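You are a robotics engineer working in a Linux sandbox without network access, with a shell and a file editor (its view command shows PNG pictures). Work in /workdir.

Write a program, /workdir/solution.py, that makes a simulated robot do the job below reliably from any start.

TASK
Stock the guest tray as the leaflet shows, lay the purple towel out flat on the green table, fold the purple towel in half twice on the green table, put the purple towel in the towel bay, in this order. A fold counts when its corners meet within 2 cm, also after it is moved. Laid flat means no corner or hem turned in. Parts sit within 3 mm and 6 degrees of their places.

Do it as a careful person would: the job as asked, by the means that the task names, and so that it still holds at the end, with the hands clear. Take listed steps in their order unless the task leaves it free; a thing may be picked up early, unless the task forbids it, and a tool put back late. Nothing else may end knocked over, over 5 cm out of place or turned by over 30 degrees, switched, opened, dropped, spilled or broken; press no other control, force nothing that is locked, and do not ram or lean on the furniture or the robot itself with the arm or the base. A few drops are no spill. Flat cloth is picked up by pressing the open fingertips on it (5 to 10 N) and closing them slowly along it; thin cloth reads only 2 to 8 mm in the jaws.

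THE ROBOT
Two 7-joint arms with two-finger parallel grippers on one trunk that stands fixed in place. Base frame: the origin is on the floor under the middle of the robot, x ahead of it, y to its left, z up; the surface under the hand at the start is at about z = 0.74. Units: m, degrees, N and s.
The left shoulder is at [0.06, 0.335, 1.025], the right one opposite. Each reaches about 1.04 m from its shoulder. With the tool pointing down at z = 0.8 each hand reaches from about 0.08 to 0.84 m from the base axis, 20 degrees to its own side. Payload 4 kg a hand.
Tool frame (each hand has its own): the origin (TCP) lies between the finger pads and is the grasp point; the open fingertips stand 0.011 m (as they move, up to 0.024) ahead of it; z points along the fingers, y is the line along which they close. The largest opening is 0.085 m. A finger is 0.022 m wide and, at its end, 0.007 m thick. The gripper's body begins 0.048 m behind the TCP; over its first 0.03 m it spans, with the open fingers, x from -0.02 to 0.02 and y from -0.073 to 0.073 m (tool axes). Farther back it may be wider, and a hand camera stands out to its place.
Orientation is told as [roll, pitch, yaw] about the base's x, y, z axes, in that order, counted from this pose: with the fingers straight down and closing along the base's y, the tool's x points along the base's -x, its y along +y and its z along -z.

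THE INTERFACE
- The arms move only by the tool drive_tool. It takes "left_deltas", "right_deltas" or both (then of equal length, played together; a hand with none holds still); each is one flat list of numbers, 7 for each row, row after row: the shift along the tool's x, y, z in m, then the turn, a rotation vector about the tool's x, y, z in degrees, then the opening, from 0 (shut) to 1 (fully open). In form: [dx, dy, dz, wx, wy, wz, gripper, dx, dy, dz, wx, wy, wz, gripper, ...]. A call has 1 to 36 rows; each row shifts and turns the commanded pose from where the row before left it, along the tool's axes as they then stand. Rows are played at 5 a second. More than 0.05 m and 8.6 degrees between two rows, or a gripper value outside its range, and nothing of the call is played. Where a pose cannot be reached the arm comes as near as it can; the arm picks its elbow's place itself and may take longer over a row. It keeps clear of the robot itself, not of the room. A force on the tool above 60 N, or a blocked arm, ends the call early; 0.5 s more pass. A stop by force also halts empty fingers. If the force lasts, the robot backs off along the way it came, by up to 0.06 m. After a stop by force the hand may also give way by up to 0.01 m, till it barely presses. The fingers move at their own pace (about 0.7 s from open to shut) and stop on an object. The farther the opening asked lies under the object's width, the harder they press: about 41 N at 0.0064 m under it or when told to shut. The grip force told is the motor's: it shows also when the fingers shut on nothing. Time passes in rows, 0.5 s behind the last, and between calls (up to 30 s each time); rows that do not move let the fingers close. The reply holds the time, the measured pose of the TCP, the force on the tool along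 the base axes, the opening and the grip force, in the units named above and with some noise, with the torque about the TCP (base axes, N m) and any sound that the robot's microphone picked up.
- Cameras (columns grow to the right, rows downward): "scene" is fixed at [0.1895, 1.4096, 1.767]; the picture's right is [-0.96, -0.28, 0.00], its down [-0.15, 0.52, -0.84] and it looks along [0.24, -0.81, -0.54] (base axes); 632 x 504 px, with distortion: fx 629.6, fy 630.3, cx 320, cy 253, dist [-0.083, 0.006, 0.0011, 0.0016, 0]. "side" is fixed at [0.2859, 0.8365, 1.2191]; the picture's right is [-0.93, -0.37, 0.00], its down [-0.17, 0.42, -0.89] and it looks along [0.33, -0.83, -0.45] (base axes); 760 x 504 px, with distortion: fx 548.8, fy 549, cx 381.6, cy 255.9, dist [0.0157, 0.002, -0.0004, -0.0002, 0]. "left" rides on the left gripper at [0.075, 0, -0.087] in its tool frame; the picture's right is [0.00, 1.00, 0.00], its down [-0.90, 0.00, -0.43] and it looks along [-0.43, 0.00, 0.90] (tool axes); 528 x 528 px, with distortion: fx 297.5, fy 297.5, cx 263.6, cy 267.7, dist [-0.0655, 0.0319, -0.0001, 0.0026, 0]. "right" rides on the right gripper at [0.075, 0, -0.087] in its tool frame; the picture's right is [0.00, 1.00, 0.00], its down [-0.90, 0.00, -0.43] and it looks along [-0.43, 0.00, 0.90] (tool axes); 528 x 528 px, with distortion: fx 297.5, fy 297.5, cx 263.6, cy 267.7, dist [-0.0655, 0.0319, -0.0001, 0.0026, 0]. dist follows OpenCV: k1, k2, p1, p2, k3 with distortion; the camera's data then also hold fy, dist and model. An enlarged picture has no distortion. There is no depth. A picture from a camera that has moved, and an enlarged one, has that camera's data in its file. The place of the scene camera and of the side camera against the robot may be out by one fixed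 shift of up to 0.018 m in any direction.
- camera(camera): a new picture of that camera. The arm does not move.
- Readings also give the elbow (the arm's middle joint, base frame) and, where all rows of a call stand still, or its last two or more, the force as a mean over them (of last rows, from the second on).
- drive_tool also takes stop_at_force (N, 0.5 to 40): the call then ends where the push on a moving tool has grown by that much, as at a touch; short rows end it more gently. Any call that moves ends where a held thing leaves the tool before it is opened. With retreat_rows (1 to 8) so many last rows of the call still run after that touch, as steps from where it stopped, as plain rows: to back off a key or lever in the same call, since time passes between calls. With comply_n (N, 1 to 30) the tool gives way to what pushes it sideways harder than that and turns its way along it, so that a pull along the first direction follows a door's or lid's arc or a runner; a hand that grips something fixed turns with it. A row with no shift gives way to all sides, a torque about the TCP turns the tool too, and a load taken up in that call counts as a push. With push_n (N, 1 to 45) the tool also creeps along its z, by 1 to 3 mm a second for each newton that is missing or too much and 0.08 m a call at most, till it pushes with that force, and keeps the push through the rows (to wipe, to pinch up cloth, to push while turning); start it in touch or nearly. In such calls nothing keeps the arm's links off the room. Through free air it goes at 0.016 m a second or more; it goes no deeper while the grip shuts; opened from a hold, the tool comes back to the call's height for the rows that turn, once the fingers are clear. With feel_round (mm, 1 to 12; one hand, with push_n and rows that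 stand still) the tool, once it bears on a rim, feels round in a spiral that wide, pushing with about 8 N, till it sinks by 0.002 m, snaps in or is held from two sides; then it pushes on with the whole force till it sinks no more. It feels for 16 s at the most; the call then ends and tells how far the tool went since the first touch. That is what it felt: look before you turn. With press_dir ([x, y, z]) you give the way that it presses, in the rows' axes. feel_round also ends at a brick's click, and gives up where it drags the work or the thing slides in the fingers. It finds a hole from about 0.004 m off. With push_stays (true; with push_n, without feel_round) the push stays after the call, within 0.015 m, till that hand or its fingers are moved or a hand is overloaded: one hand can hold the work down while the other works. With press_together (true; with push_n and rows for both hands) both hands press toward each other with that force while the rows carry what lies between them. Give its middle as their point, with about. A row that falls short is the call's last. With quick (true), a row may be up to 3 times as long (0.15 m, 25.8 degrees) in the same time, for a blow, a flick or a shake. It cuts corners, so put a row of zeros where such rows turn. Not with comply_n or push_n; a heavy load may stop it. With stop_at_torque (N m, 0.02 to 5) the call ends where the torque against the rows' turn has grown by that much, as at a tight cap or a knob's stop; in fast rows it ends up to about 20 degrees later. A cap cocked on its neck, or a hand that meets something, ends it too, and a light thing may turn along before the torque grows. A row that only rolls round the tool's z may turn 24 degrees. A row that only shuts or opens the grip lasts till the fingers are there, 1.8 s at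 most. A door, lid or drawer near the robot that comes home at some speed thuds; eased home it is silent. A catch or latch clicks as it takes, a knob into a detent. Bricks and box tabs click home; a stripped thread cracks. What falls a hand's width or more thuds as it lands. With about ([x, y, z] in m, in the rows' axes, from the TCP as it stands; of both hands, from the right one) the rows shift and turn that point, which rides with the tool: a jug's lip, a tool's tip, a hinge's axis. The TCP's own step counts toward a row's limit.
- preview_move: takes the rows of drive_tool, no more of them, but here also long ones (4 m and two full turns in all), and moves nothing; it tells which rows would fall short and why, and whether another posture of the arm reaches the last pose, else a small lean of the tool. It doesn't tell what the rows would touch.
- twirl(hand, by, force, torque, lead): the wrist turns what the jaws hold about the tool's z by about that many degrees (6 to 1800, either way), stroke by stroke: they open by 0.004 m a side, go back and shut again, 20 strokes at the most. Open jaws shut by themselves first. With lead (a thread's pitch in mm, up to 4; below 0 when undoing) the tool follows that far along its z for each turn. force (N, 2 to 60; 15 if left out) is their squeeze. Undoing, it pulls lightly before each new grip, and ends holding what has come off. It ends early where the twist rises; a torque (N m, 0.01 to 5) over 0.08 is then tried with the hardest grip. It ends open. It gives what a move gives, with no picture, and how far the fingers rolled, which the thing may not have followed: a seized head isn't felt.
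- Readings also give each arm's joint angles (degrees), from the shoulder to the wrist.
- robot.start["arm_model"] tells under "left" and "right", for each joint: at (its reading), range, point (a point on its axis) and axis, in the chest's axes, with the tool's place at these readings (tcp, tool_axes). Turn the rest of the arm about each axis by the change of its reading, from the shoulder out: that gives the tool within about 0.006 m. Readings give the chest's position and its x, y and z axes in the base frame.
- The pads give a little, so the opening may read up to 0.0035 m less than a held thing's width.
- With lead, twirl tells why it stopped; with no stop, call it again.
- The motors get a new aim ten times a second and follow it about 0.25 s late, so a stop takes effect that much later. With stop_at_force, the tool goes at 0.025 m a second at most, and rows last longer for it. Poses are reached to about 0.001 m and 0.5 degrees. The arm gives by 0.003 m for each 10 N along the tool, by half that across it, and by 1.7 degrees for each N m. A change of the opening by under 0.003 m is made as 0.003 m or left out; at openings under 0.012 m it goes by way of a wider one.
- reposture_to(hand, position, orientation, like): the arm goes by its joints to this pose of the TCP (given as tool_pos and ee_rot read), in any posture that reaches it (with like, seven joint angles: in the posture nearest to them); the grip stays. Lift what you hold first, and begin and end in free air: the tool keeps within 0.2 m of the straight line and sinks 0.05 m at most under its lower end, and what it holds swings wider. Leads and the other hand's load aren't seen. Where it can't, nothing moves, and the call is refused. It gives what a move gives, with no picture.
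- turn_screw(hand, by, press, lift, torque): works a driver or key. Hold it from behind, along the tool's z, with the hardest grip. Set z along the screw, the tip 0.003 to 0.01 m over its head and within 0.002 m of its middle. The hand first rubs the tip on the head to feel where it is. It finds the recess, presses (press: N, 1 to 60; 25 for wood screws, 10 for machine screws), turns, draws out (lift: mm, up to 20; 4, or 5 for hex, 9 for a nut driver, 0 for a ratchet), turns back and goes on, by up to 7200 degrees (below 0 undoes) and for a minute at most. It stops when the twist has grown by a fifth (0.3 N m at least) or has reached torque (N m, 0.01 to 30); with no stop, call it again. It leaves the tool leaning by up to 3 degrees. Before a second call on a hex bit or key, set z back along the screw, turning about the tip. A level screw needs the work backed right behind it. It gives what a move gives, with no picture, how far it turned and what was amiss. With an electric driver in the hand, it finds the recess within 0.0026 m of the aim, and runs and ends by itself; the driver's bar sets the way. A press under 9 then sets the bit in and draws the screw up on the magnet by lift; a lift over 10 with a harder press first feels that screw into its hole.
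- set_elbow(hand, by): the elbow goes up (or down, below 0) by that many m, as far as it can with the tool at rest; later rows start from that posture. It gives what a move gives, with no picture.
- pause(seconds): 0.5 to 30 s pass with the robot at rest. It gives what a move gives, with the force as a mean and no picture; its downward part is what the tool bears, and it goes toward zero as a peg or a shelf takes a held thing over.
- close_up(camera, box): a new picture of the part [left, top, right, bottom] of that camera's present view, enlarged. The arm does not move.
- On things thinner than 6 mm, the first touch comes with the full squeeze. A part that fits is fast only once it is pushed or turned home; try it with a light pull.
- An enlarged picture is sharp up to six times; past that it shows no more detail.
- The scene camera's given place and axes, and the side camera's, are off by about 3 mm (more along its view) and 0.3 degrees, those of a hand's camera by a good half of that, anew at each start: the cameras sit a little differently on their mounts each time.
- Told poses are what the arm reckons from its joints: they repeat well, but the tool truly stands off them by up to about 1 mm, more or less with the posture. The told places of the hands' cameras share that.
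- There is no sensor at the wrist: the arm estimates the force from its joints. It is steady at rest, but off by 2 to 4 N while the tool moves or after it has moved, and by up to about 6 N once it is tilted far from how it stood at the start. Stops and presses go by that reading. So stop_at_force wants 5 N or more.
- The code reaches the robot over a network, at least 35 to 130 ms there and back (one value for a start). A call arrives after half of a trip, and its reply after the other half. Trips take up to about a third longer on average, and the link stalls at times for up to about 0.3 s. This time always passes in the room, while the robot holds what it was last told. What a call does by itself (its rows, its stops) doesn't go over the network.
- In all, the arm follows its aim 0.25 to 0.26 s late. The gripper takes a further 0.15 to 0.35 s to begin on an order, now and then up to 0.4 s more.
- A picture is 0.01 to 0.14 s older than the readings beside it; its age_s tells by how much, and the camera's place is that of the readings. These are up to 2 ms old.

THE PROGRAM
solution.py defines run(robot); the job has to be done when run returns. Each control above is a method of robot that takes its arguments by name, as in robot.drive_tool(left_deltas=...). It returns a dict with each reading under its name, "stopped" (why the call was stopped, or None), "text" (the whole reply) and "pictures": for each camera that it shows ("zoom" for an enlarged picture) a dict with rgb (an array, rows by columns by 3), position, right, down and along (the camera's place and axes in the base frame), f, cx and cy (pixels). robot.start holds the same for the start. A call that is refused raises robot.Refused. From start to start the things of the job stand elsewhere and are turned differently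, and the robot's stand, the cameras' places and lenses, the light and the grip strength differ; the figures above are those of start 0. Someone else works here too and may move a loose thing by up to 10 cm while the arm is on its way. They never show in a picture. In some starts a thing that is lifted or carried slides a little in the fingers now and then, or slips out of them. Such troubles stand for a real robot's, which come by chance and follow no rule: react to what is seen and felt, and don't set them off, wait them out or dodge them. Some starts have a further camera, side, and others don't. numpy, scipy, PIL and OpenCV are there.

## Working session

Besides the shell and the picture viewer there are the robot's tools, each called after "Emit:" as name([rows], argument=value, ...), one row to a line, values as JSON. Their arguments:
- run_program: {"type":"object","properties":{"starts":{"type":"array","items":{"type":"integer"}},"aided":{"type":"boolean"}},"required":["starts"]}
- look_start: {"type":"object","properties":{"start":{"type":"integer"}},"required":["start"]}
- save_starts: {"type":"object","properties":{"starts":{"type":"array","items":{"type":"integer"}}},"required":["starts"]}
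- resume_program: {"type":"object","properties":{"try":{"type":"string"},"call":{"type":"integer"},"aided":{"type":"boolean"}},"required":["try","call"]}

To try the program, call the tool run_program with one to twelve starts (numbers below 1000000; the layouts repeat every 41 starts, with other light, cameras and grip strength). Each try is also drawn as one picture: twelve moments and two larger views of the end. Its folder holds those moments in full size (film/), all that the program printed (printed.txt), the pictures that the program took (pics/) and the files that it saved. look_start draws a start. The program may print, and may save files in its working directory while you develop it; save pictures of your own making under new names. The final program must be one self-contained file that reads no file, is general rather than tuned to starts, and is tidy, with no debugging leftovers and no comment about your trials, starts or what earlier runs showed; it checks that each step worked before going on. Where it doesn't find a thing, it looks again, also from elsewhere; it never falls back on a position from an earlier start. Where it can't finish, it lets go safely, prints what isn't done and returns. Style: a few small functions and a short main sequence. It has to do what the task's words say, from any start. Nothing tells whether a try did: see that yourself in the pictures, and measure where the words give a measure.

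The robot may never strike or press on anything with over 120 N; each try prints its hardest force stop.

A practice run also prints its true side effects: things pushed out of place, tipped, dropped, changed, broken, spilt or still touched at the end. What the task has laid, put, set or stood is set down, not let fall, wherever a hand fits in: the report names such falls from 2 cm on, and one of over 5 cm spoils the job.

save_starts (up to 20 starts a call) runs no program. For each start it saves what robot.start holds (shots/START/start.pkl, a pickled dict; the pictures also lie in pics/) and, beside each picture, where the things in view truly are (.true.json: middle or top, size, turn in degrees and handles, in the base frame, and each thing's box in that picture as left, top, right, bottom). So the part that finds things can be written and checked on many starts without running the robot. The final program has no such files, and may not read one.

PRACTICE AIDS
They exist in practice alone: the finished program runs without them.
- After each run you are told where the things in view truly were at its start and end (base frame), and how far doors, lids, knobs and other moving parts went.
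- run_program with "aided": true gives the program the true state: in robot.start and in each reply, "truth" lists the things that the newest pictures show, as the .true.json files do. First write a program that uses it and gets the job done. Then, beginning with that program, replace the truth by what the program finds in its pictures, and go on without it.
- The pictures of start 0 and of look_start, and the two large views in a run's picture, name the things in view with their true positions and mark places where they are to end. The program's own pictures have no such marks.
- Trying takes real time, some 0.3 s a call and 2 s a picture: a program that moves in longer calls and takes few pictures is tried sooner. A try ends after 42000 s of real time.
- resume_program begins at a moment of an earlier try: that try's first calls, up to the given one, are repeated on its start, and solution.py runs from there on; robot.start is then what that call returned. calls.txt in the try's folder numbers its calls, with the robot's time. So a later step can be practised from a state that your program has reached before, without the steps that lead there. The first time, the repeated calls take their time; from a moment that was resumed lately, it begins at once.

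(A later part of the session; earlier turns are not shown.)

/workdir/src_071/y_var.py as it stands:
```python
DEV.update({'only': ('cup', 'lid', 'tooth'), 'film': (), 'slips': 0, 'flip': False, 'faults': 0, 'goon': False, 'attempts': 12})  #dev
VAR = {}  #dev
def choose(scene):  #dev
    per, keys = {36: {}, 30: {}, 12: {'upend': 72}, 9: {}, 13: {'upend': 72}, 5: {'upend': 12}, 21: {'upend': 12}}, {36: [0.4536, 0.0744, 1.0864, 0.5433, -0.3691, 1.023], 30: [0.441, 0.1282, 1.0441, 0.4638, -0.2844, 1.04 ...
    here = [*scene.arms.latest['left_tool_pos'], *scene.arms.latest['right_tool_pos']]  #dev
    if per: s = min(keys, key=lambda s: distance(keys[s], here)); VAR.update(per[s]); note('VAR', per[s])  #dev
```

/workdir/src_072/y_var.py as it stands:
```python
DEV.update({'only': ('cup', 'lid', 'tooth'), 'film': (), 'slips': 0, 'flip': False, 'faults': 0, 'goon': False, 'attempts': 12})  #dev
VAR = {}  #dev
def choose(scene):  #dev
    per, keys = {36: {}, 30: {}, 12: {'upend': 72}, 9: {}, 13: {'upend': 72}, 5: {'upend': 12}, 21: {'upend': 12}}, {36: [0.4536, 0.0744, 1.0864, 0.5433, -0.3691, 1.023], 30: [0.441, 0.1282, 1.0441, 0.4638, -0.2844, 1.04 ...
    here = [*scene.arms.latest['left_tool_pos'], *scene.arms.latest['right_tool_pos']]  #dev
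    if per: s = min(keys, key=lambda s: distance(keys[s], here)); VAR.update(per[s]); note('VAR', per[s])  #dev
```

```bash
cd /workdir; cat src/h_towel.py
```

```text
# ---------------------------------------------------------------- the towel

SIDE, LAYER = 0.317, 0.006
BITE = 0.05  # how far the jaws are open when they come down on an edge
OUTSIDE = 0.004  # how far outside an edge the outer finger comes down
FLAP = 0.045  # how far a pinched edge unrolls when it is let go
CORNER_HOLD = 0.013  # how far from a corner a hem is taken, so that the corner itself is in the jaws
SKEWS = (0.016, -0.002)  # how far the left and the right corner are led to the right in the first fold
EXTRA_LEANS = sorted((max(along, -2 * along) + 3 * abs(across), along, across)
                     for along in range(-30, 41, 5) for across in range(-18, 19, 6))
# The last stations of the fingertips that lay the folded towel down: ahead, aside, height, and the hand's lean.
# Leaning back over the towel lifts the lowest corners, so that they fall with the others; the pull aside smooths it.
STRAIGHT = [(-0.03, 0, 0.045, 10), (0, 0, 0.025, 10)]
SMOOTHING = [(-0.055, 0.018, 0.045, 10), (-0.005, 0.018, 0.025, -25), (0, -0.005, 0.025, -25)]
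ALL_LAYERS = 0.0113  # the least that the jaws read when they have a sure hold on four layers
PACKET_HOLDS = ((0.064, 0.024), (0.064, 0), (0.072, 0))  # the bite, and how far from the middle toward the hems
SWERVE = 3  # how far the folded towel turns to the right when it is drawn by a hold beside its middle
PACKET = Shape([prism(175, 100, 0, 0, 120)], [], None, 180)  # the folded towel, hanging from the jaws


@dataclass
class Outline:
    """The towel from above. Its corners run far left, near left, near right, far right."""
    corners: np.ndarray
    area: float
    rim: np.ndarray

    @property
    def middle(self):
        return self.corners.mean(0)

    @property
    def lengths(self):
        return np.linalg.norm(self.corners - np.roll(self.corners, -1, axis=0), axis=1)

    def ends(self, side):
        return self.corners[side % 4], self.corners[(side + 1) % 4]

    def outward(self, side):
        first, last = self.ends(side)
        return np.cross(unit(last - first), Z)

    def edge(self, point, outward):
        """How far out the towel reaches on a finger's breadth, along the line through a point."""
        near = self.rim[abs((self.rim - point) @ np.cross(Z, outward)) < 0.011]
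        return point + outward * ((near - point) @ outward).max()

    def shown_in(self, view, height):
        """Whether the towel still ends here, as far as the view tells."""
        inward = 0.012 * unit(self.middle - self.rim)
        inside, outside = self.rim + Z * height + inward, self.rim + Z * height - inward
        purple = view.coloured(TOWEL_COLOUR)
        seen = view.sees(inside) & view.sees(outside)
        agree = (sample(purple, view.project(inside)) - sample(purple, view.project(outside)))[seen]
        note('shown', len(agree), round(float(agree.mean()), 2))  #dev
        return agree.sum() >= 0.6 * len(agree)

    def measures(self, depth, width, tolerance):
        """Whether it is a full rectangle of this size."""
        diagonals = np.linalg.norm(self.corners[:2] - self.corners[2:], axis=1)
        return (abs(self.lengths - (depth, width, depth, width)).max() < tolerance and np.ptp(diagonals) < 2 * tolerance
                and abs(self.area - depth * width) < tolerance * (depth + width))


LEFT, NEAR, RIGHT, FAR = range(4)


@dataclass
class Pinch:
    """One hand's hold on an edge of the towel: the outer finger comes down beside it, the inner one on it."""
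    hand: Hand
    edge: np.ndarray
    outward: np.ndarray
    sense: int  # on which side the hand's camera is
    width: float
    layers: int = 1

    def tool(self, tips, outward=None, tilt=0):
        """The pose with the shut fingertips at this point."""
        outward = self.outward if outward is None else outward
        return backed(tool_pose(tips, heading(outward) + 90 * self.sense, np.cross(Z, outward) * tilt), tip_ahead(0))

    @property
    def flap(self):
        """How much of the towel comes into the jaws."""
        return self.width - OUTSIDE

    def closing(self, width):
        """The pose at this opening with the inner finger on its spot and the outer one low over the table."""
        tilt = np.radians(5 * self.layers)
        tilt = min(tilt, 0.003 * self.layers / max(width, 0.001))
        inner = self.edge - self.outward * self.flap + Z * (0.0035 * self.layers)
        middle = inner + (self.outward * np.cos(tilt) - Z * np.sin(tilt)) * width / 2
        return backed(self.tool(middle, tilt=np.degrees(tilt)), tip_ahead(width) - tip_ahead(0))

    @property
    def start(self):
        return self.closing(self.width)


def sharpened(rough, neighbours, rim, reach):
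    """Where the two edges meet that run from a rounded corner toward its neighbours, going by their first stretch."""
    corner = rough
    for _ in range(3):
        normals, offsets = [], []
        for neighbour in neighbours:
            along = unit(neighbour - corner)
            across = np.array([-along[1], along[0]])
            ahead, aside = (rim - corner) @ along, (rim - corner) @ across
            near = (0.004 < ahead) & (ahead < reach) & (abs(aside) < 0.007)
            if near.sum() < 8 or np.ptp(ahead[near]) < 0.005:
                return rough
            slope, offset = np.polyfit(ahead[near], aside[near], 1)
            normals.append(across - slope * along)
            offsets.append(normals[-1] @ corner + offset)
        corner = np.linalg.lstsq(normals, offsets, rcond=None)[0]
    return corner if distance(corner, rough) < 0.008 else rough


def trace(scene, views, height):
    """The outline, in these views, of the towel with its edges at this height."""
    steps = np.arange(-0.3, 0.3, 0.001)
    points = GRID[scene.towel].mean(0) + steps[:, None, None] * X + steps[:, None] * Y + height * Z
    patch = largest(overhead(views, [view.coloured(TOWEL_COLOUR) for view in views], points) > 0.6)
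    if patch.sum() < 5000:
        raise Trouble('the towel is not to be seen')
    patch = ndimage.binary_fill_holes(patch)
    rim = points[ndimage.binary_dilation(patch) & ~patch][:, :2]
    hull = cv2.approxPolyDP(cv2.convexHull(np.float32(rim)), 0.001, True)[:, 0]
    rough = np.array(max(itertools.combinations(hull, 4), key=lambda four: cv2.contourArea(np.array(four))), float)
    rough = np.roll(rough, -rough.sum(1).argmax(), axis=0)
    corners = [sharpened(rough[i], rough[[i - 1, i - 3]], rim, 0.011 + height) for i in range(4)]
    return Outline(np.insert(corners, 2, TABLE, axis=1), patch.sum() * 1e-6, np.insert(rim, 2, TABLE, axis=1))


def look_at_towel(scene, layers):
    """Look down on the towel with both cameras."""
    for _ in range(2):
        if not scene.towel.any():
            raise Trouble('the towel is not to be seen')
        middle = GRID[scene.towel].mean(0)
        for hand in scene.arms.hands:
            over = tool_pose(flat(middle) + (0, 0.145 * hand.side, 1.06), 90 * hand.side)
            travel(scene, hand, within_reach(hand, over), JAWS)
        scene.arms.play()
        views = [scene.look(hand) for hand in scene.arms.hands]
        scene.map_table(views)
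        if scene.towel.any() and distance(GRID[scene.towel].mean(0), middle) < 0.06:
            break
    outline = trace(scene, views, LAYER * layers)
    tnote('look', outline, views)  #dev
    return outline


def together(goals, stride=0.02):
    """Queue straight moves that the hands begin and end together."""
    rows = max(len(hand.path(hand.aim, hand.yaw, goal, stride)[0]) for hand, goal in goals.items())
    for hand, goal in goals.items():
        hand.go(goal, rows=rows)


def take(scene, pinches, outline=None):
    """Press the open fingertips down, and draw the outer finger in while the inner one holds still."""
    for pinch in pinches:
        travel(scene, pinch.hand, backed(pinch.start, 0.06), pinch.width)
    scene.arms.play()
    for pinch in pinches:
        pinch.hand.arrive()
    if outline and not outline.shown_in(scene.look(pinch.hand), LAYER * pinch.layers):
        raise Trouble('the towel is no longer where it was')
    together({pinch.hand: moved(pinch.start, 0.002 * Z) for pinch in pinches})
    scene.arms.play()
    for pinch in pinches:
        widths = pinch.width * np.clip(np.arange(13, -4, -1) / 11, 0, 1)
        offset = pinch.hand.aim @ inverse(pinch.start)
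        for leading, width in zip(widths[1:], widths):
            pinch.hand.step(offset @ pinch.closing((leading + width) / 2), width)
    scene.arms.play(push_n=7)
    tnote('pinched', [(p.hand.name, p.hand.reading('width'), 'G%.1f' % p.hand.reading('grip_force'), p.hand.reading('force'), np.round(p.hand.aim[:3, 3], 4), round((p.edge - place(p.hand.aim, 0.024 * Z)) @ p.outward, 4), p.hand.reading('joint angles')) for p in pinches])  #dev
    for pinch in pinches:
        if not min(0.0026 * pinch.layers, 0.008) < pinch.hand.reading('width') < 0.012 + 0.003 * pinch.layers:
            raise Trouble('the fingers missed the towel')


def let_go(scene, hands, *strokes):
    """Open the jaws in strokes, each a shift of the hands and an opening, and rise."""
    for hand in hands:
        for shift, width in strokes:
            start, opening = hand.aim, max(hand.opening, hand.reading('width'))
            for part in (1 / 4, 2 / 4, 3 / 4, 1, 1):
                hand.step(within_reach(hand, moved(start, shift * part)), opening + (width - opening) * part)
        for rise, stride in ((0.03, 0.01), (0.05, 0.025)):
            hand.go(within_reach(hand, moved(hand.aim, rise * Z)), stride=stride)
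    scene.arms.play()
    tnote('let go')  #dev


def unroll(scene, hands, onward):
    """Let go of an edge that has been turned over: it is curled up in the jaws, and has to unroll onward."""
    let_go(scene, hands, (-0.018 * onward, 0.043), (0.045 * onward + 0.004 * Z, 0.06))


def hem_pinches(scene, outline, side, insets, width):
    """Both hands' holds on the near or far hem, so far from its left and right end."""
    ends = sorted(outline.ends(side), key=lambda corner: -corner[1])
    along, outward = unit(ends[0] - ends[1]), outline.outward(side)
    facing = int(np.sign(outward[0]))
    return [Pinch(hand, outline.edge(end - along * inset * hand.side, outward), outward, hand.side * facing, width)
            for hand, end, inset in zip(scene.arms.hands, ends, insets)]


def flat_spot(scene):
    """The pose of the square of table where the spread towel has most room and both hands reach it."""
    free = scene.table
    for thing in (scene.tray, scene.board, scene.leaflet):
        free = free & ~thing.covers(GRID)
    room = np.minimum(ndimage.distance_transform_edt(free) * CELL, 0.035)
    room += 0.1 * np.minimum(ndimage.distance_transform_edt(~scene.tray.covers(GRID)) * CELL, 0.1)
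    middles, best = GRID[::2, ::2].reshape(-1, 3), (-np.inf, None)
    square = np.array([turn(Z, yaw) @ (0.5, at, 0) for yaw in range(0, 360, 90) for at in np.arange(-0.5, 0.5, 0.1)]) * SIDE
    for yaw in range(-20, 21, 5):
        worth = on_grid(room, middles[:, None] + square @ turn(Z, yaw).T).min(1) - 1e-4 * abs(yaw) - 0.02 * middles[:, 0]
        for hand in scene.arms.hands:
            far, near = (np.linalg.norm(flat(middles + turn(Z, yaw) @ (ahead, 0.13 * hand.side, 0) - hand.shoulder), axis=1)
                         for ahead in (0.14, -0.12))
            worth -= np.maximum(far - 0.7, 0) + np.maximum(0.29 - near, 0)
        best = max(best, (worth.max(), pose(middles[worth.argmax()], turn(Z, yaw))), key=by_score)
    note('flat spot', round(best[0], 4), show(best[1]))  #dev
    return best[1]


def draw_out(scene, outline, side, lift):
    """Take the near or far hem with both hands and draw the towel out over the table, if need be after lifting it clear."""
    spot, insets = flat_spot(scene), (0.018, 0.018) if lift else (0.06, 0.014)
    pinches = hem_pinches(scene, outline, side, insets, BITE if lift else 0.047)
    take(scene, pinches)
    span = min(distance(pinches[0].edge, pinches[1].edge) + 0.01, SIDE - sum(insets) - 0.004)
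    outward, hanging = spot[:3, 0] * (1 if side == FAR else -1), SIDE - BITE

    def carry(onward, height, stride):
        middle = spot[:3, 3] + outward * (onward - SIDE / 2) + spot[:3, 1] * (insets[1] - insets[0]) / 2 + Z * height
        lean = -90 * max(height - 0.03, 0) * np.sign(outward[0])
        tools = [pinch.tool(middle + spot[:3, 1] * pinch.hand.side * span / 2, outward, lean) for pinch in pinches]
        together({pinch.hand: within_reach(pinch.hand, tool) for pinch, tool in zip(pinches, tools)}, stride)

    together({pinch.hand: moved(pinch.hand.aim, 0.02 * Z) for pinch in pinches}, 0.01)
    if lift:
        carry(SIDE / 2 + (outline.middle - spot[:3, 3]) @ outward, hanging + 0.03, 0.025)
        carry(-0.015, hanging + 0.03, 0.025)
        carry(-0.015, hanging + 0.01, 0.025)
        carry(hanging - 0.025, 0.03, 0.02)
    carry(hanging, 0.03, 0.012)
    carry(hanging, 0.015, 0.012)
    scene.arms.play()
    tnote('laid')  #dev
    let_go(scene, scene.arms.hands, (0 * Z, 0.05))


def lay_flat(scene):
    """Draw the towel out till it lies flat, and tell its outline. A pleat left at one hem falls out when the other is taken."""
    for attempt, side in enumerate((NEAR, NEAR, FAR, NEAR, FAR, None)):
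        outline = look_at_towel(scene, 1)
        if outline.measures(SIDE, SIDE, 0.018):
            return outline
        if side:
            draw_out(scene, outline, side, lift=attempt > 0)
    raise Trouble('the towel does not lie flat')


def turn_over(scene, pinches, targets, height):
    """Carry the pinched edge in an arc, till the fingertips stand over the targets at this height."""
    starts = [place(pinch.hand.aim, tip_ahead(0) * Z) for pinch in pinches]
    for angle in np.linspace(0, np.pi, 17)[1:]:
        part, rise = (1 - np.cos(angle)) / 2, Z * (0.105 * np.sin(angle) + height)
        together({pinch.hand: pinch.tool(start + ((target - start) * part + rise) * angle / np.pi)
                  for pinch, start, target in zip(pinches, starts, targets)}, 0.04)
    scene.arms.play()
    tnote('turned')  #dev


def fold_toward(scene):
    """The first fold, once the towel lies flat: both hands lay the far hem on the near one.

    The upper layer goes a little to the right, since it gains on the lower one in the second fold.
    """
    outline = lay_flat(scene)
    scene.hem = outline.ends(NEAR)
    pinches = hem_pinches(scene, outline, FAR, (CORNER_HOLD, CORNER_HOLD), BITE)
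    take(scene, pinches, outline)
    onward = outline.outward(NEAR)
    right = np.cross(Z, onward)
    targets = [corner - onward * FLAP + right * (CORNER_HOLD * hand.side + skew)
               for hand, corner, skew in zip(scene.arms.hands, outline.ends(NEAR), SKEWS)]
    turn_over(scene, pinches, targets, 0.022)
    unroll(scene, scene.arms.hands, onward)


def ease(obstacles, pinch, tools):
    """How well a hand gets to these poses: clear of everything, and well within its reach."""
    points = hand_points(round(1000 * pinch.width))
    gap = min(min(obstacles.gaps(place(tool, points))[1:], default=1) for tool in tools)
    _, spans, _, _, windings = zip(*map(pinch.hand.posture, tools))
    strain = 0.1 * max(max(spans) - 0.66, 0) + 1e-4 * max(np.abs(windings).max() - 120, 0)
    return min(gap, 0.02) - strain - sum(not pinch.hand.reaches(tool) for tool in tools)


def near_corners(outline, hem):
    """Where the near corners of the folded strip lie, going by its outline and by where the lower hem lay before."""
    if max(np.linalg.norm(outline.rim - corner, axis=1).min() for corner in hem) > 0.018:
        hem = outline.ends(NEAR)
    leftward = unit(hem[0] - hem[1])
    onward = np.cross(Z, leftward)
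    for corner, outward in zip(hem, (leftward, -leftward)):
        overhang = (outline.edge(corner - 0.025 * outward, onward) - corner) @ onward
        yield outline.edge(corner - 0.022 * onward, outward) + onward * (0.022 + min(overhang, overhang / 2))


def fold_across(scene):
    """The second fold: one hand lays the left end on the right one, so that the near corners meet."""
    outline = look_at_towel(scene, 2)
    if not outline.measures(SIDE / 2, SIDE, 0.04):
        raise Trouble('the towel is not folded in half')
    left, right = near_corners(outline, scene.hem)
    outward = unit(left - right)
    onward = np.cross(Z, outward)
    edge = outline.edge(left - onward * 0.067, outward)
    target = edge - outward * ((2 * edge - left - right) @ outward - FLAP + 0.003) - onward * 0.002
    options = [Pinch(hand, edge, outward, sense, BITE, 2) for hand in scene.arms.hands for sense in (1, -1)]
    obstacles = Obstacles(scene)
    pinch = max(options, key=lambda option: ease(obstacles, option, [option.start, option.tool(target + 0.03 * Z)]))
    note('AIM', mm([left, right, edge, target]), pinch.hand.name, pinch.sense)  #dev
    park(scene, pinch.hand.other)
    take(scene, [pinch], outline)
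    turn_over(scene, [pinch], [target], 0.034)
    unroll(scene, [pinch.hand], -outward)


def laying(pinch, outline, tips, outward, ending):
    """The poses that lay the hanging towel down till the fingertips are over a point, and what their leans cost."""
    hanging = (pinch.edge - outline.edge(pinch.edge, -pinch.outward)) @ pinch.outward - pinch.flap
    ahead, aside, *_ = ending[0]
    stations = [(ahead + 0.03 - hanging, aside, hanging + clearance, 10) for clearance in (0.05, 0.02)] + ending
    sideways, yaw, way, cost = np.cross(Z, outward), heading(outward) + 90 * pinch.sense, [], 0
    for ahead, aside, height, lean in stations:
        at = tips + outward * ahead + sideways * aside + Z * height
        for awkwardness, along, across in EXTRA_LEANS:
            tool = backed(tool_pose(at, yaw, (lean + along) * sideways + across * outward), tip_ahead(0))
            if pinch.hand.reaches(tool):
                break
        way.append(tool)
        cost += (5 if lean < 0 else 1) * awkwardness
    return way, cost


def plan_stowing(scene, outline, bite, aside):
    """The best hold on the folded towel's open end, the way it then points in the bay, and the poses that lay it there."""
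    hand, obstacles = scene.arms.right, Obstacles(scene)
    outward = unit(np.mean(outline.ends(RIGHT), axis=0) - np.mean(outline.ends(LEFT), axis=0))
    edge = outline.edge(outline.middle + aside * outline.outward(NEAR), outward)
    options = []
    for sense, quarter in itertools.product((1, -1), range(4)):
        pinch = Pinch(hand, edge, outward, sense, bite, 4)
        tips = (edge - outward * (pinch.flap - 0.002) - outline.middle) @ turn(Z, heading(outward))
        laid = scene.bay @ pose(rotation=turn(Z, 90 * quarter + SWERVE))
        way, leaning = laying(pinch, outline, place(laid, tips), laid[:3, 0], SMOOTHING)
        turning = abs(hand.unwound(way[0]) - hand.unwound(pinch.start))
        options.append((ease(obstacles, pinch, [pinch.start, *way]) - 2e-5 * turning - 5e-5 * leaning, pinch, laid[:3, 0], way))
    note('stow options', [round(float(o[0]), 4) for o in options], [np.int32(yaw_and_lean(t)[1] @ pose(rotation=turn(Z, heading(max(options, key=by_score)[2])))[:3, :2]).tolist() for t in max(options, key=by_score)[3]])  #dev
    return max(options, key=by_score)[1:]


def lies_in_bay(scene):
    """Look down on the bay, find the tray again, and tell whether the towel lies within the bay's walls."""
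    hand, middle = scene.arms.right, scene.bay[:3, 3]
    travel(scene, hand, within_reach(hand, tool_pose(middle + 0.28 * Z, heading(middle - hand.shoulder))), JAWS).arrive()
    view = scene.look(hand)
    sight_tray(scene, view, BAY)
    if sample(view.coloured(TOWEL_COLOUR), view.project(place(scene.bay, loop(150, 150, 40, 15)))).mean() < 0.3:
        return False
    scene.map_table([view])
    outline = trace(scene, [view], 0.03)
    tnote('stowed', outline, [view])  #dev
    note('in bay', mm(place(inverse(scene.bay), outline.rim).min(0)), mm(place(inverse(scene.bay), outline.rim).max(0)))  #dev
    if abs(place(inverse(scene.bay), outline.rim)).max() > 0.11:
        raise Trouble('the towel lies over the wall of the bay')
    return True


def let_packet_go(scene, pinch, outward):
    """Open the jaws with the inner finger at rest, so that the layers unroll without being drawn along."""
    let_go(scene, [pinch.hand], (outward * (pinch.width - pinch.hand.reading('width')) / 2 + 0.005 * Z, pinch.flap))


def lift_packet(scene, hand):
    """Pick the folded towel up, by another hold if the lowest layer is barely held. Tells how to lay it down."""
    for hold in PACKET_HOLDS:
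        hold = VAR.get('hold', hold)  #dev
        outline = look_at_towel(scene, 4)
        if not outline.measures(SIDE / 2, SIDE / 2, 0.035):
            raise Trouble('the towel is not folded in half twice')
        pinch, onward, way = plan_stowing(scene, outline, *hold)
        *rising, lowest = laying(pinch, outline, pinch.edge - pinch.outward * pinch.flap, pinch.outward, STRAIGHT)[0]
        park(scene, hand.other)
        take(scene, [pinch], outline)
        hand.go(lowest, stride=0.018)
        if hand.reading('width') > ALL_LAYERS or hold == PACKET_HOLDS[-1]:
            break
        let_packet_go(scene, pinch, pinch.outward)
    for tool in rising[::-1]:
        hand.go(tool, stride=0.018)
    hand.play()
    tnote('lifted')  #dev
    hand.load, hand.held, scene.towel = Thing('towel', PACKET), np.eye(4), np.zeros_like(scene.towel)
    return pinch, onward, way


def stow(scene):
    """Take the folded towel by its open end, which keeps the layers together, and lay it into the bay spine first."""
    hand = scene.arms.right
    if VAR.get('plan'): trial(scene)  #dev
    if lies_in_bay(scene):
        return
    pinch, onward, way = lift_packet(scene, hand)
    travel(scene, hand, way[0]).play()
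    tnote('over')  #dev
    for tool in way[1:]:
        hand.go(tool, stride=0.015)
    hand.play()
    tnote('in', (hand.reading('width'), hand.reading('grip_force'), hand.reading('force')))  #dev
    hand.load = None
    let_packet_go(scene, pinch, onward)
    note('bay', show(scene.bay), 'outward', np.round(onward, 2))  #dev
    if not lies_in_bay(scene):
        raise Trouble('the towel has not reached the bay')
```

```bash
cd /workdir; cat src/z_main.py; cat dev/mkvar.py; cat dev/tx.py; cat dev/un.py; cat src/y_var.py
```

```text
# ---------------------------------------------------------------- the job

def free_hand(scene, hand):
    """Set down whatever the hand holds, and draw the open jaws back."""
    with suppress(Trouble):
        hand.resume()
        hand.arrive()
    for _ in range(2):
        if hand.holds() and isinstance(hand.load, Part):
            with suppress(Trouble):
                put_aside(scene, hand)
                hand.play()
    if hand.holds():
        hand.shift(Z * (TABLE - hand.aim[2, 3]), stride=0.004).play(stop_at_force=6)
    if hand.load:
        hand.load.frame, hand.load.lost, hand.load.fell_at = None, True, hand.aim[:3, 3]
        hand.load = None
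    if hand.aim[2, 3] < 1:
        hand.grip(max(hand.reading('width') + PUT_ROOM, 0.025))
        hand.go(within_reach(hand, backed(hand.aim, 0.05)), stride=0.02).play()


def free_hands(scene):
    for hand in scene.arms.hands:
        with suppress(Trouble):
            free_hand(scene, hand)


def persist(scene, attempts, step, *arguments):
    """Do a step; after trouble, free the hands, look at everything afresh and try again."""
    for attempt in range(attempts):
        try:
            if attempt:
                free_hands(scene)
                scene.survey(scene.tour())
                dump(scene)  #dev
            return step(scene, *arguments)
        except (Trouble, ValueError) as trouble:
            note('Trouble:', repr(trouble) if isinstance(trouble, Trouble) else traceback.format_exc())  #dev
            print(f'Trouble: {trouble}')
    raise Trouble('too many attempts')


def run(robot):
    scene = Scene(Arms(robot))
    watch(scene)  #dev
    steps = [(f'seat the {part.name}', 12, stock, part) for part in scene.parts]
    steps += [('lay the towel flat and fold it', 4, fold_toward), ('fold the towel again', 4, fold_across),
              ('put the towel in the bay', 4, stow)]
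    if DEV['only']: steps = [step for step in steps if any(word in step[0] for word in DEV['only'])]  #dev
    steps = [(step[0], min(step[1], DEV['attempts']), *step[2:]) for step in steps]  #dev
    try:
        scene.settle_in()
        dump(scene)  #dev
        while steps:
            persist(scene, *steps[0][1:])
            steps.pop(0)
    except (Trouble, ValueError) as trouble:
        print(f'Stopped ({trouble}). Not done: ' + '; '.join(step[0] for step in steps))
    free_hands(scene)
    for hand in scene.arms.hands:
        with suppress(Trouble):
            park(scene, hand)
    note('end')  #dev
# mkvar.py 'DEV args' 'base dict' start:'dict args' ...  -> src/y_var.py, then builds
import sys,pickle,os
def mk(dev,base,per):
    keys={s:[round(float(v),4) for v in (lambda d:[*d['left_tool_pos'],*d['right_tool_pos']])(pickle.load(open(f'/workdir/shots/{s}/start.pkl','rb')))] for s in per}
    open('/workdir/src/y_var.py','w').write(f'''DEV.update({dev!r})  #dev
VAR = {base!r}  #dev
def choose(scene):  #dev
    per, keys = {per!r}, {keys!r}  #dev
    here = [*scene.arms.latest['left_tool_pos'], *scene.arms.latest['right_tool_pos']]  #dev
    if per: s = min(keys, key=lambda s: distance(keys[s], here)); VAR.update(per[s]); note('VAR', per[s])  #dev
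''')
    os.system('/workdir/build.sh')
TOWEL=dict(only=('towel',), film=(), slips=0, flip=False, faults=0, goon=False, attempts=2)
BASE=dict(inset=0.06,more=0.007,back=0.001,height=0.02,tilt=0,offset=0.01,bite=0.078,shut=0,open=0.06,lead=0.002,skews=(0.018,-0.003))
# towel experiments, one line a try. Offsets in mm (toward near edge, toward open end) from corner C
import sys,re,glob,numpy as np
def events(d):
    T=open(d+'/log.txt').read(); L=T.split('\n'); ev=[]
    for a,b in zip(L,L[1:]):
        m=re.search(r'\[(\d+) .*TOWEL (\w+)',a)
        if m and 'true' in b: ev.append((m.group(2),np.array(eval(re.search(r'true (\[\[.*\]\])',b).group(1)),float),a,int(m.group(1))))
    return T,ev
def rel(q,o,ref=None): return (q[:,:2]-(q[2,:2] if ref is None else ref))@np.array([[o[1],-o[0]],o]).T
def worst(q):
    D=np.linalg.norm(q[:,None]-q[None],axis=-1); return max(D[0,1],D[2,3],D[0,3],D[1,2]),D.max()
s=lambda q,k=(0,1,3):' '.join('%3d,%3d'%tuple(np.round(q[i])) for i in k)
def one(d):
    T,ev=events(d); r=dict(name=d.split('/')[-1].replace('_start','_'),var=(re.findall(r'VAR (.*)',T) or [''])[0].replace("'",'').replace(': ','=').replace('0.0','.0'),draws=sum(e[0]=='laid' for e in ev),trouble=len(re.findall('Trouble:',T)))
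    m=re.findall(r'AIM (\[\[.*\]\]) (\w)\w* (\S+)',T); t=[i for i,e in enumerate(ev) if e[0]=='turned']
    if m and len(t)>1:
        p=np.array(eval(m[-1][0]),float)[:,:2]; o=(p[1]-p[0])/np.linalg.norm(p[1]-p[0]); i=t[-1]; c0=ev[i-2][1]
        r.update(hand=m[-1][1]+m[-1][2],strip=np.vstack([rel(c0,o,c0[1,:2])[:1],rel(c0,o)[3:]]),w=re.findall(r"', ([0-9.]+)",ev[i-1][2])[0])
        mid=(p[2]+p[3]+o*45)/2; r['aim']=rel(np.array([c0[1,:2]-2*o*((c0[1,:2]-mid)@o)+(p[3]-p[2])-o*((p[3]-p[2])@o)]),o,c0[2,:2])[0]
        r['fold']=rel(ev[i+1][1],o); r['z']=ev[i+1][1][:,2]-740
    m=re.findall(r'outward \[(.*)\]',T); st=[e for e in ev if e[0]=='stowed']
    if m and st: r['bay']=rel(st[-1][1],np.array(list(map(float,m[-1].split())))[:2]); r['zb']=st[-1][1][:,2]-745
    return r
def load(runs): return [one(d) for run in runs for d in sorted(glob.glob(f'/workdir/runs/{run}_start*'))]
if __name__=='__main__':
    for r in load(sys.argv[1:]):
        print(r['name'].ljust(7),'d%d T%d'%(r['draws'],r['trouble']),end=' ')
        if 'fold' in r: print(r['hand'].ljust(3),'AB,DC',s(r['strip'],(0,1)),'| aim',s([r['aim']],(0,)),'| ABD',s(r['fold']),'zB%3d'%r['z'][1],'[%2d %2d]'%worst(r['fold']),end=' ')
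        if 'bay' in r: print('| bay',s(r['bay']),'zB%3d'%r['zb'][1],'[%2d %2d]'%worst(r['bay']),end=' ')
        print(r['var'])
import numpy as np
R={1025:(20,[0.616,-0.471],[[0.572,-0.573,0.757],[0.577,-0.568,0.766],[0.579,-0.569,0.748],[0.582,-0.572,0.753]]),
1067:(103,[0.706,-0.48],[[0.639,-0.562,0.759],[0.638,-0.556,0.765],[0.644,-0.564,0.748],[0.645,-0.574,0.753]]),
1109:(-97,[0.449,-0.487],[[0.368,-0.563,0.757],[0.373,-0.561,0.765],[0.372,-0.559,0.748],[0.375,-0.566,0.753]]),
1277:(-89,[0.492,-0.447],[[0.417,-0.525,0.759],[0.44,-0.526,0.771],[0.42,-0.529,0.748],[0.42,-0.53,0.754]]),
1116:(-48,[0.611,-0.603],[[0.601,-0.715,0.758],[0.586,-0.709,0.769],[0.6,-0.702,0.748],[0.602,-0.71,0.753]]),
1242:(-46,[0.616,-0.624],[[0.503,-0.622,0.757],[0.511,-0.622,0.767],[0.513,-0.615,0.748],[0.507,-0.621,0.752]]),
1039:(-7,[0.647,-0.492],[[0.562,-0.558,0.758],[0.566,-0.554,0.765],[0.563,-0.557,0.748],[0.565,-0.563,0.753]]),
1123:(77,[0.626,-0.323],[[0.532,-0.383,0.758],[0.535,-0.382,0.765],[0.544,-0.38,0.748],[0.537,-0.388,0.753]]),
1130:(-34,[0.561,-0.412],[[0.449,-0.427,0.756],[0.462,-0.405,0.768],[0.454,-0.414,0.748],[0.454,-0.413,0.754]]),
1256:(-32,[0.46,-0.594],[[0.353,-0.629,0.757],[0.36,-0.624,0.771],[0.362,-0.621,0.748],[0.354,-0.627,0.752]]),
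1228:(89,[0.695,-0.367],[[0.618,-0.442,0.759],[0.618,-0.441,0.765],[0.621,-0.438,0.748],[0.619,-0.447,0.753]]),
1270:(105,[0.803,-0.425],[[0.744,-0.518,0.757],[0.74,-0.516,0.763],[0.748,-0.513,0.748],[0.756,-0.52,0.752]])}
def show(R):
  for s,(yaw,m,q) in R.items():
    q=np.array(q)*1000; d=q[:,:2].mean(0)-np.array(m)*1000; a=np.degrees(np.arctan2(d[1],d[0]))+45
    a2=yaw+90*round((a-yaw)/90); o=np.array([np.cos(np.radians(a2)),np.sin(np.radians(a2))])
    r=(q[:,:2]-q[2,:2])@np.array([[o[1],-o[0]],o]).T; D=np.linalg.norm(r[:,None]-r[None],axis=-1)
    print(s,'ABD',' '.join('%3d,%3d'%tuple(np.round(r[i])) for i in (0,1,3)),'zB',int(q[1,2]-745),'[%2d %2d]'%(max(D[0,1],D[2,3],D[0,3],D[1,2]),D.max()),'out',a2,round(a-a2))
if __name__=='__main__': show(R)
DEV.update({'only': ('towel',), 'film': (), 'slips': 0, 'flip': False, 'faults': 0, 'goon': False, 'attempts': 2})  #dev
VAR = {}  #dev
def choose(scene):  #dev
    per, keys = {}, {}  #dev
    here = [*scene.arms.latest['left_tool_pos'], *scene.arms.latest['right_tool_pos']]  #dev
    if per: s = min(keys, key=lambda s: distance(keys[s], here)); VAR.update(per[s]); note('VAR', per[s])  #dev
```

```bash
cd /workdir; cat dev/f1.py; echo ------; cat dev/f2.py; echo -----; cat dev/st2.py; echo ----; cat dev/st3.py; echo ----; cat dev/oh.py; ls runs/080_start650; 
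```

```text
from tx import *
rows=[]
for run in sys.argv[1:]:
  for d in sorted(glob.glob(f'/workdir/runs/{run}_start*')):
    try: T,ev=events(d); src=open(d+'/solution.py').read()
    except Exception: continue
    t=[i for i,e in enumerate(ev) if e[0]=='turned']
    if len(t)<1: continue
    i=t[0]; look=[e for e in ev[:i] if e[0]=='look'][-1]; pin=ev[i-1]; after=ev[i+1]
    sk=eval(re.search(r'SKEWS = (\(.*?\))',src).group(1))[0]*1000
    m=np.array(eval(re.search(r'look (\[\[.*?\]\])',look[2]).group(1)),float); q0=look[1][:,:2]; q1=after[1][:,:2]
    r=(m[2]-m[1])/np.linalg.norm(m[2]-m[1]); n=np.array([r[1],-r[0]]); F=np.array([n,r]).T
    e=(m-q0)@F; mv=(q1-q0)@F; AB=(q1[0]-q1[1])@F; DC=(q1[3]-q1[2])@F
    w=re.findall(r"'(?:left|right)', ([0-9.]+)",pin[2]); L=np.linalg.norm(q0-np.roll(q0,-1,0),axis=1)
    tu=(ev[i][1][0,:2]-m[1])@F; pz=(pin[1][0,:2]-q0[0])@F; shear=((q0[0]-q0[1])@F)[1]
    draws=sum(x[0]=='laid' for x in ev[:i])
    row=dict(inset=AB[1]-sk+16,over=AB[0],eA=e[0,1],eB=e[1,1],eBn=e[1,0],eAn=e[0,0],mB=mv[1,1],mBn=mv[1,0],w=float(w[0])*1000,shear=shear,Lfar=L[3],Lleft=L[0],Lnear=L[1],yaw=np.degrees(np.arctan2(r[0],-r[1])),draws=draws,pinA=pz[1],pinAn=pz[0],tuA=tu[1]-sk+16,tuAn=tu[0],DC=DC[1],DCn=DC[0],x=m[1,0],y=m[1,1])
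    rows.append(row)
    if len(rows)==1: print(' '*10,' '.join('%5s'%k for k in row))
    print(d.split('/')[-1].replace('start','').ljust(10),' '.join('%5.0f'%v if k!='w' else '%5.1f'%v for k,v in row.items()))
K=list(rows[0]); M=np.array([[r[k] for k in K] for r in rows]); C=np.corrcoef(M.T)
for name,v in (('mean',M.mean(0)),('sd',M.std(0)),('c inset',C[0]),('c over',C[1])): print(name.ljust(10),' '.join('%5.1f'%x if name[0]!='c' else '%5.2f'%x for x in v))
------
from tx import *
rows=[]
for run in sys.argv[1:]:
  for d in sorted(glob.glob(f'/workdir/runs/{run}_start*')):
    try: T,ev=events(d); src=open(d+'/solution.py').read()
    except Exception: continue
    t=[i for i,e in enumerate(ev) if e[0]=='turned']
    if len(t)<1 or len(ev)<t[0]+2: continue
    i=t[0]; look=[e for e in ev[:i] if e[0]=='look'][-1]; pin=ev[i-1]; after=ev[i+1]
    m=np.array(eval(re.search(r'look (\[\[.*?\]\])',look[2]).group(1)),float); q0=look[1][:,:2]; q1=after[1][:,:2]; qt=ev[i][1][:,:2]
    r=(m[2]-m[1])/np.linalg.norm(m[2]-m[1]); n=np.array([r[1],-r[0]]); F=np.array([n,r]).T
    w=re.findall(r"'(?:left|right)', ([0-9.]+)",pin[2]); tips=[np.array(eval(x))[:2]*1000 for x in re.findall(r"array\((\[.*?\])\)",pin[2])][-2:]
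    sk=np.array(eval(re.search(r'SKEWS = (\(.*?\))',src).group(1)))*1000
    al=(q0[3]-q0[0])/np.linalg.norm(q0[3]-q0[0])
    for h,(c,b,sg) in enumerate(((0,1,1),(3,2,-1))):
        rows.append((h,sg*(tips[h]-q0[c])@al,float(w[h])*1000,*((q1[c]-m[b])@F-(0,sk[h]))*(1,sg),*((q1[c]-qt[c])@F)*(1,sg),((pin[1][c,:2]-q0[c])@F)[0],pin[1][c,2]-740,d.split('/')[-1]))
M=np.array([r[:-1] for r in rows])
print('hand dist | n   w        over      inward(rel. aim)   moved n')
for h in (0,1):
  for lo in np.arange(8,21,1.0):
    k=(M[:,0]==h)&(M[:,1]>=lo)&(M[:,1]<lo+1)
    if k.any(): print(h,lo,'|%3d'%k.sum(),'  '.join('%5.1f±%3.1f'%(M[k,j].mean(),M[k,j].std()) for j in (2,3,4,7,8)))
print('by width')
for lo,hi in ((0,4.7),(4.7,5.5),(5.5,6.5),(6.5,12)):
    k=(M[:,2]>=lo)&(M[:,2]<hi); print(lo,hi,'|%3d'%k.sum(),'  '.join('%5.1f±%3.1f'%(M[k,j].mean(),M[k,j].std()) for j in (1,3,4,7,8)))
for h in (0,1):
  print('hand',h)
  for r in sorted(rows,key=lambda r:r[1]):
    if r[0]==h and (abs(r[3])>4.5): print(r[-1].replace('start','').ljust(9),'dist %4.1f w %3.1f over %5.1f in %5.1f pin %4.1f z %d'%(r[1],r[2],r[3],r[4],r[7],r[8]))
-----
from tx import *
print('name       fold A B D (open) | lat A B D | n bite w  win | pinched: moved in A B C D, z A B C D | lifted z-zB A C D | change A B D (open), lat')
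rows=[]
for run in sys.argv[1:]:
  for d in sorted(glob.glob(f'/workdir/runs/{run}_start*')):
    r=one(d)
    if 'bay' not in r or 'fold' not in r: continue
    T,ev=events(d); t=[i for i,e in enumerate(ev) if e[0]=='turned'][-1]; ev=ev[t+1:]
    pins=[i for i,e in enumerate(ev) if e[0]=='pinched']; i=pins[-1]; q0=ev[i-1][1]; qp=ev[i][1]
    m=np.array(eval(re.search(r'look (\[\[.*?\]\])',ev[i-1][2]).group(1)),float); o=m[2]+m[3]-m[0]-m[1]; o/=np.linalg.norm(o)
    w=float(re.findall(r"'right', ([0-9.]+)",ev[i][2])[0])*1000; L=[e for e in ev if e[0]=='lifted'][-1][1]; I=[e for e in ev if e[0]=='in'][-1]
    win=float(re.search(r'in \(([0-9.]+)',I[2]).group(1))*1000; f=rel(q0,o); ch=r['bay']-f
    J=lambda v:' '.join('%3d'%round(x) for x in v); k=[0,1,3]
    rows.append((ch[k,1].mean(),' '.join([r['name'].ljust(8),J(f[k,1]),'|',J(f[k,0]),'|',str(len(pins)),'%4.1f %4.1f |'%(w,win),J(-(qp-q0)[:,:2]@o),'z',J(qp[:,2]-740),'|',J((L[:,2]-L[1,2])[[0,2,3]]),'|',J(ch[k,1]),'lat',J(ch[k,0]),'[%d %d]'%worst(r['bay'])])))
for _,l in sorted(rows): print(l)
----
from tx import *
print('name     n w win | fold ABD | at in: open A B C D (rel. final C), z A B C D | bay ABD | len: spine to C')
rows=[]
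for run in sys.argv[1:]:
  for d in sorted(glob.glob(f'/workdir/runs/{run}_start*')):
    r=one(d)
    if 'bay' not in r or 'fold' not in r: continue
    T,ev=events(d); t=[i for i,e in enumerate(ev) if e[0]=='turned'][-1]; ev=ev[t+1:]
    pins=[i for i,e in enumerate(ev) if e[0]=='pinched']; i=pins[-1]
    o=np.array(list(map(float,re.findall(r'outward \[(.*)\]',T)[-1].split())))[:2]; bay=np.array(list(map(float,re.findall(r'bay \[(.*?)\] yaw',T)[-1].split())))[:2]
    w=float(re.findall(r"'right', ([0-9.]+)",ev[i][2])[0])*1000; I=[e for e in ev if e[0]=='in'][-1]; E=[e for e in ev if e[0]=='stowed'][-1][1]
    win=float(re.search(r'in \(([0-9.]+)',I[2]).group(1))*1000; k=[0,1,3]; ch=r['bay']-r['fold']
    J=lambda v:' '.join('%3d'%round(x) for x in v)
    rows.append((ch[k,1].mean(),' '.join([r['name'].ljust(8),str(len(pins)),'%4.1f %4.1f |'%(w,win),J(r['fold'][k,1]),'|',J((I[1][:,:2]-bay)@o),'z',J(I[1][:,2]-745),'|',J((E[:,:2]-bay)@o),'z',J(E[:,2]-745),'[%d %d]'%worst(r['bay'])])))
for _,l in sorted(rows): print(l)
----
# overhang of the upper layers, as the pictures tell it, against the stow pinch
import sys,pickle,re,glob,types; sys.path.insert(0,'/workdir/dev'); sys.path.insert(0,'/workdir')
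import solution as S, numpy as np
from tx import one,events
def outline(f,layers):
    w=pickle.load(open(f,'rb')); vs=[]
    for rgb,pos,M,free in w['views']:
        v=S.View.__new__(S.View); v.rgb=np.float32(rgb)/200; v.position=pos; v.matrix=M; v.free=np.unpackbits(free)[:528*528].reshape(528,528); vs.append(v)
    sc=types.SimpleNamespace(towel=np.linalg.norm(S.GRID-w['towel'],axis=-1)<0.02)
    return S.trace(sc,vs,S.LAYER*layers)
rows=[]
for run in sys.argv[1:]:
  for d in sorted(glob.glob(f'/workdir/runs/{run}_start*')):
    r=one(d)
    if 'bay' not in r: continue
    T,ev=events(d); i=[k for k,e in enumerate(ev) if e[0]=='turned'][-1]
    a=[e for e in ev[:i] if e[0]=='look'][-1]; b=[e for e in ev[i:] if e[0]=='look'][0]; p=[e for e in ev[i:] if e[0]=='pinched'][0]
    s,k=outline(d+'/w%03d.pkl'%a[3],2),outline(d+'/w%03d.pkl'%b[3],4)
    o=S.unit(np.mean(k.ends(S.RIGHT),0)-np.mean(k.ends(S.LEFT),0)); n=k.outward(S.NEAR)
    h=[(k.edge(k.middle+t*n,o)-s.edge(k.middle+t*n,o))@o*1000 for t in (0.06,0.024,-0.02,-0.06)]
    rows.append((h[1],r['name'],np.int32(np.round(h)),re.findall(r"', ([0-9.]+)",p[2])[0],np.int32(r['fold'][[0,1,3],1]),np.int32((r['bay']-r['fold'])[[0,1,3],1])))
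for _,*r in sorted(rows): print(r[0].ljust(8),'overhang near..far',r[1],'w',r[2].ljust(6),'before',r[3],'change',r[4])
calls.txt
film
film.png
log.txt
pics
printed.txt
s014.pkl
solution.py
t017_look.jpg
t025_look.jpg
t034_look.jpg
t046_look.jpg
t061_look.jpg
t072_stowed.jpg
w017.pkl
w025.pkl
w034.pkl
w046.pkl
w061.pkl
w072.pkl
```

```bash
cd /workdir/dev; python3 tx.py 080; python3 tx.py 077 076 2>/dev/null | tail -30
```

```text
080_616 d2 T0 l1  AB,DC  -3, 10  -2, -5 | aim  -2,  4 | ABD   4,  7   5, -1   2, -6 zB 21 [13 13] | bay   2,  8   4,  1   0,  2 zB 21 [ 7  7] 
080_617 d2 T0 l1  AB,DC  -2, 11   2, -6 | aim  -2,  5 | ABD   7,  4  -3, -2   6, -6 zB 25 [11 11] | bay   3,  2  -3, -5   3, -1 zB 25 [ 9  9] 
080_619 d1 T0 l1  AB,DC   5, 15   2, -5 | aim  -6,  7 | ABD   6, -6  -1, -6   6, -5 zB 21 [ 7  8] | bay   6, -8   2,-12   4,  2 zB 21 [12 14] 
080_620 d1 T0 l1  AB,DC  -1, 15   3, -2 | aim   0,  7 | ABD   8, -4   5, -2   5, -1 zB 21 [ 5  8] | bay   7, -1   7, -5   3,  4 zB 21 [ 8 10] 
080_623 d1 T0 l1  AB,DC   2, 16  -2, -2 | aim  -6,  7 | ABD   5, -3  -2, -1   1, -1 zB 21 [ 7  7] | bay   6, -6   0, -7  -4,  8 zB 20 [16 16] 
080_627 d2 T0 r1  AB,DC  -2,  8   4,-10 | aim   2,  1 | ABD   9,  0   5, -8   6,-10 zB 23 [11 11] | bay   6, -2   7,-14   4, -3 zB 22 [15 15] 
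080_629 d2 T0 l1  AB,DC  -3, 15  -8, -7 | aim  -2,  4 | ABD   3, -1   3, -4  -5, -7 zB 22 [10 10] | bay   6, -8   5,-13  -6, -5 zB 20 [13 13] 
080_634 d2 T0 l1  AB,DC   5, 15   2, -5 | aim  -4,  2 | ABD   7, -1   2, -3   4, -4 zB 21 [ 5  7] | bay   3,  7   2,  0   1,  7 zB 22 [ 7  7] 
080_636 d1 T0 l1  AB,DC  -1, 18   0, -3 | aim  -2,  8 | ABD   4, -5   0, -3   4, -4 zB 21 [ 5  6] | bay   6, -9   6,-14   2,  5 zB 21 [15 20] 
080_638 d2 T0 l1  AB,DC   5, 14   1, -5 | aim  -6,  2 | ABD   5, -4  -2, -2   4, -5 zB 22 [ 7  7] | bay   4,  0  -4,  0   2,  5 zB 20 [ 8  8] 
080_642 d2 T0 r1  AB,DC   1, 11   3, -5 | aim  -1,  3 | ABD   7,  7   0,  2   5, -5 zB 23 [12 12] | bay   9,  0   5, -3   3,  4 zB 23 [ 7  9] 
080_650 d2 T0 l1  AB,DC  -1, 12  -3, -4 | aim  -3,  2 | ABD   6, -3   1, -9   0, -3 zB 24 [ 9  9] | bay  10,-13   7,-19   0,  2 zB 23 [20 22] 
077_574 d1 T0 l1  AB,DC   2, 10  -1,  3 | aim  -3, 15 | ABD   7,  5  -1,  0   2,  3 zB 20 [ 9  9] | bay   8,  3   3, -2   2, 11 zB 20 [11 13] 
077_577 d2 T0 l1  AB,DC   0, 16  -3, -3 | aim  -6,  9 | ABD   4,  9  -5,  7  -1, -4 zB 20 [13 13] | bay   5,  2   1, -2  -4,  5 zB 19 [ 8  8] 
077_580 d2 T0 l1  AB,DC   2, 12   0, -1 | aim  -3, 10 | ABD   5, 12  -3,  9   5, -1 zB 23 [13 13] | bay   0,  8  -5,  1   1,  8 zB 20 [ 8  8] 
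077_584 d2 T0 r1  AB,DC   0, 12   0, -4 | aim  -3,  7 | ABD   3,  9  -3,  5   3, -4 zB 24 [13 13] | bay  -1,  6  -8,  1   0,  7 zB 24 [ 8  9] 
077_592 d2 T0 l1  AB,DC  14, 14  -1, -1 | aim  -7,  8 | ABD   9,  7  -4,  5   1, -2 zB 23 [13 13] | bay  10,  6  -1,  2  -2, 10 zB 21 [12 12] 
077_594 d2 T0 l1  AB,DC   7, 14   2, -2 | aim  -4,  6 | ABD   7, -7  -1, -5   4, -1 zB 24 [ 8  9] | bay   8, -5  -2, -9   3, 10 zB 23 [16 19] 
077_597 d5 T0 l1  AB,DC   9, 18 -14,  9 | aim -14, 20 | ABD   4,  4 -11, 13 -10, 10 zB 24 [16 16] | bay   2, 13 -18, 26 -14, 22 zB 15 [31 31] 
077_598 d2 T0 l1  AB,DC   4, 17  -4, -3 | aim  -6,  9 | ABD   2, 12   1,  8  -1, -2 zB 19 [14 14] | bay   5,  7   8,  1  -2,  5 zB 18 [ 8 10] 
077_604 d2 T0 r1  AB,DC   1, 16  -3, -2 | aim  -2,  5 | ABD   6,  3   1,  1   3, -1 zB 24 [ 5  6] | bay   2,  7  -2,  4  -1,  8 zB 24 [ 8  8] 
077_606 d2 T0 r1  AB,DC   8, 13   2, -4 | aim  -5,  5 | ABD   5,  9  -1,  1   3, -4 zB 23 [13 13] | bay   2,  9  -4,  3   0,  8 zB 23 [ 8  9] 
077_609 d2 T0 r1  AB,DC   3, 10   3, -1 | aim  -5,  7 | ABD   6, 14  -4,  9   4,  0 zB 23 [14 15] | bay   6, 22   3, 11   5, 11 zB 20 [11 23] 
077_614 d1 T0 r1  AB,DC   1, 17  -7, -3 | aim  -2,  4 | ABD   5, -5   0,  0  -4, -1 zB 21 [ 9  9] | bay   2,  4  -1,  2  -8,  8 zB 21 [11 11] 
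076_533 d1 T0 l1  AB,DC  -5, 15  -5,  0 | aim  -2, 14 | ABD   5,  4   3,  5  -2,  1 zB 20 [ 7  7] | bay   1,  6   2,  3  -4,  9 zB 20 [ 9  9] 
076_536 d2 T0 l1  AB,DC   3, 15   1,  0 | aim  -5, 12 | ABD   8,  9  -3,  9   4,  0 zB 25 [11 12] | bay   8,  4   0,  1   2,  4 zB 20 [ 9  9] 
076_539 d2 T0 l1  AB,DC   5, 14   1, -4 | aim  -7,  5 | ABD   2,  6  -2, -2   3, -4 zB 24 [10 10] | bay  -1,  6  -5, -1   2,  4 zB 24 [ 8  8] 
076_543 d1 T0 r1  AB,DC   5, 19  -6,  0 | aim -10, 10 | ABD  -1, -1  -9,  9  -3,  1 zB 22 [12 12] | bay   0, -5  -6,  8  -7, 10 zB 18 [16 16] 
076_551 d2 T0 l1  AB,DC   1, 17   1, -3 | aim  -4,  9 | ABD   4,  6  -3,  3   4, -3 zB 24 [ 9  9] | bay  -1,  6  -7,  2  -1,  8 zB 24 [ 8  8] 
076_553 d2 T0 l1  AB,DC -13, 18  -7, -2 | aim   1,  8 | ABD   1,  7   9, -4  -6, -1 zB 15 [13 15] | bay   1,  1  14, -6  -8,  8 zB 10 [14 25] 
076_556 d2 T0 l1  AB,DC  -9, 20  -9, -4 | aim  -2,  9 | ABD  -2,  5   6, -3  -5, -3 zB 21 [11 11] | bay   1,  1   4, -6  -5,  1 zB 21 [ 7 12] 
076_557 d2 T0 l1  AB,DC -14,  2   2, -3 | aim   3,  7 | ABD   4,  8   6, -2   6, -3 zB 26 [11 11] | bay   7,  2   6, -7   3,  5 zB 25 [ 9 12] 
076_563 d2 T0 l1  AB,DC   3, 18  -8,  0 | aim  -9, 10 | ABD   0,  1  -7, 10  -6,  0 zB 21 [12 12] | bay  -7,  9 -11, 11 -15, 14 zB 18 [20 20] 
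076_565 d2 T0 r1  AB,DC  -1, 13  -1, -2 | aim  -4,  9 | ABD   5,  6   0,  3   2, -1 zB 23 [ 7  7] | bay   2,  6   2, -2  -1,  6 zB 24 [ 7  8] 
076_568 d2 T0 r1  AB,DC  17, 18  -2, -4 | aim -13,  3 | ABD  10,-12  -8, -8   1, -4 zB 25 [18 18] | bay  12, -9  -4,-11   0,  9 zB 24 [21 21] 
076_573 d1 T0 r1  AB,DC  -8, 21 -14, -2 | aim  -2,  8 | ABD  -1, -2  -4,  7 -13,  0 zB 21 [13 13] | bay   0, -2  -1,  6 -15,  9 zB 19 [18 18] 
```

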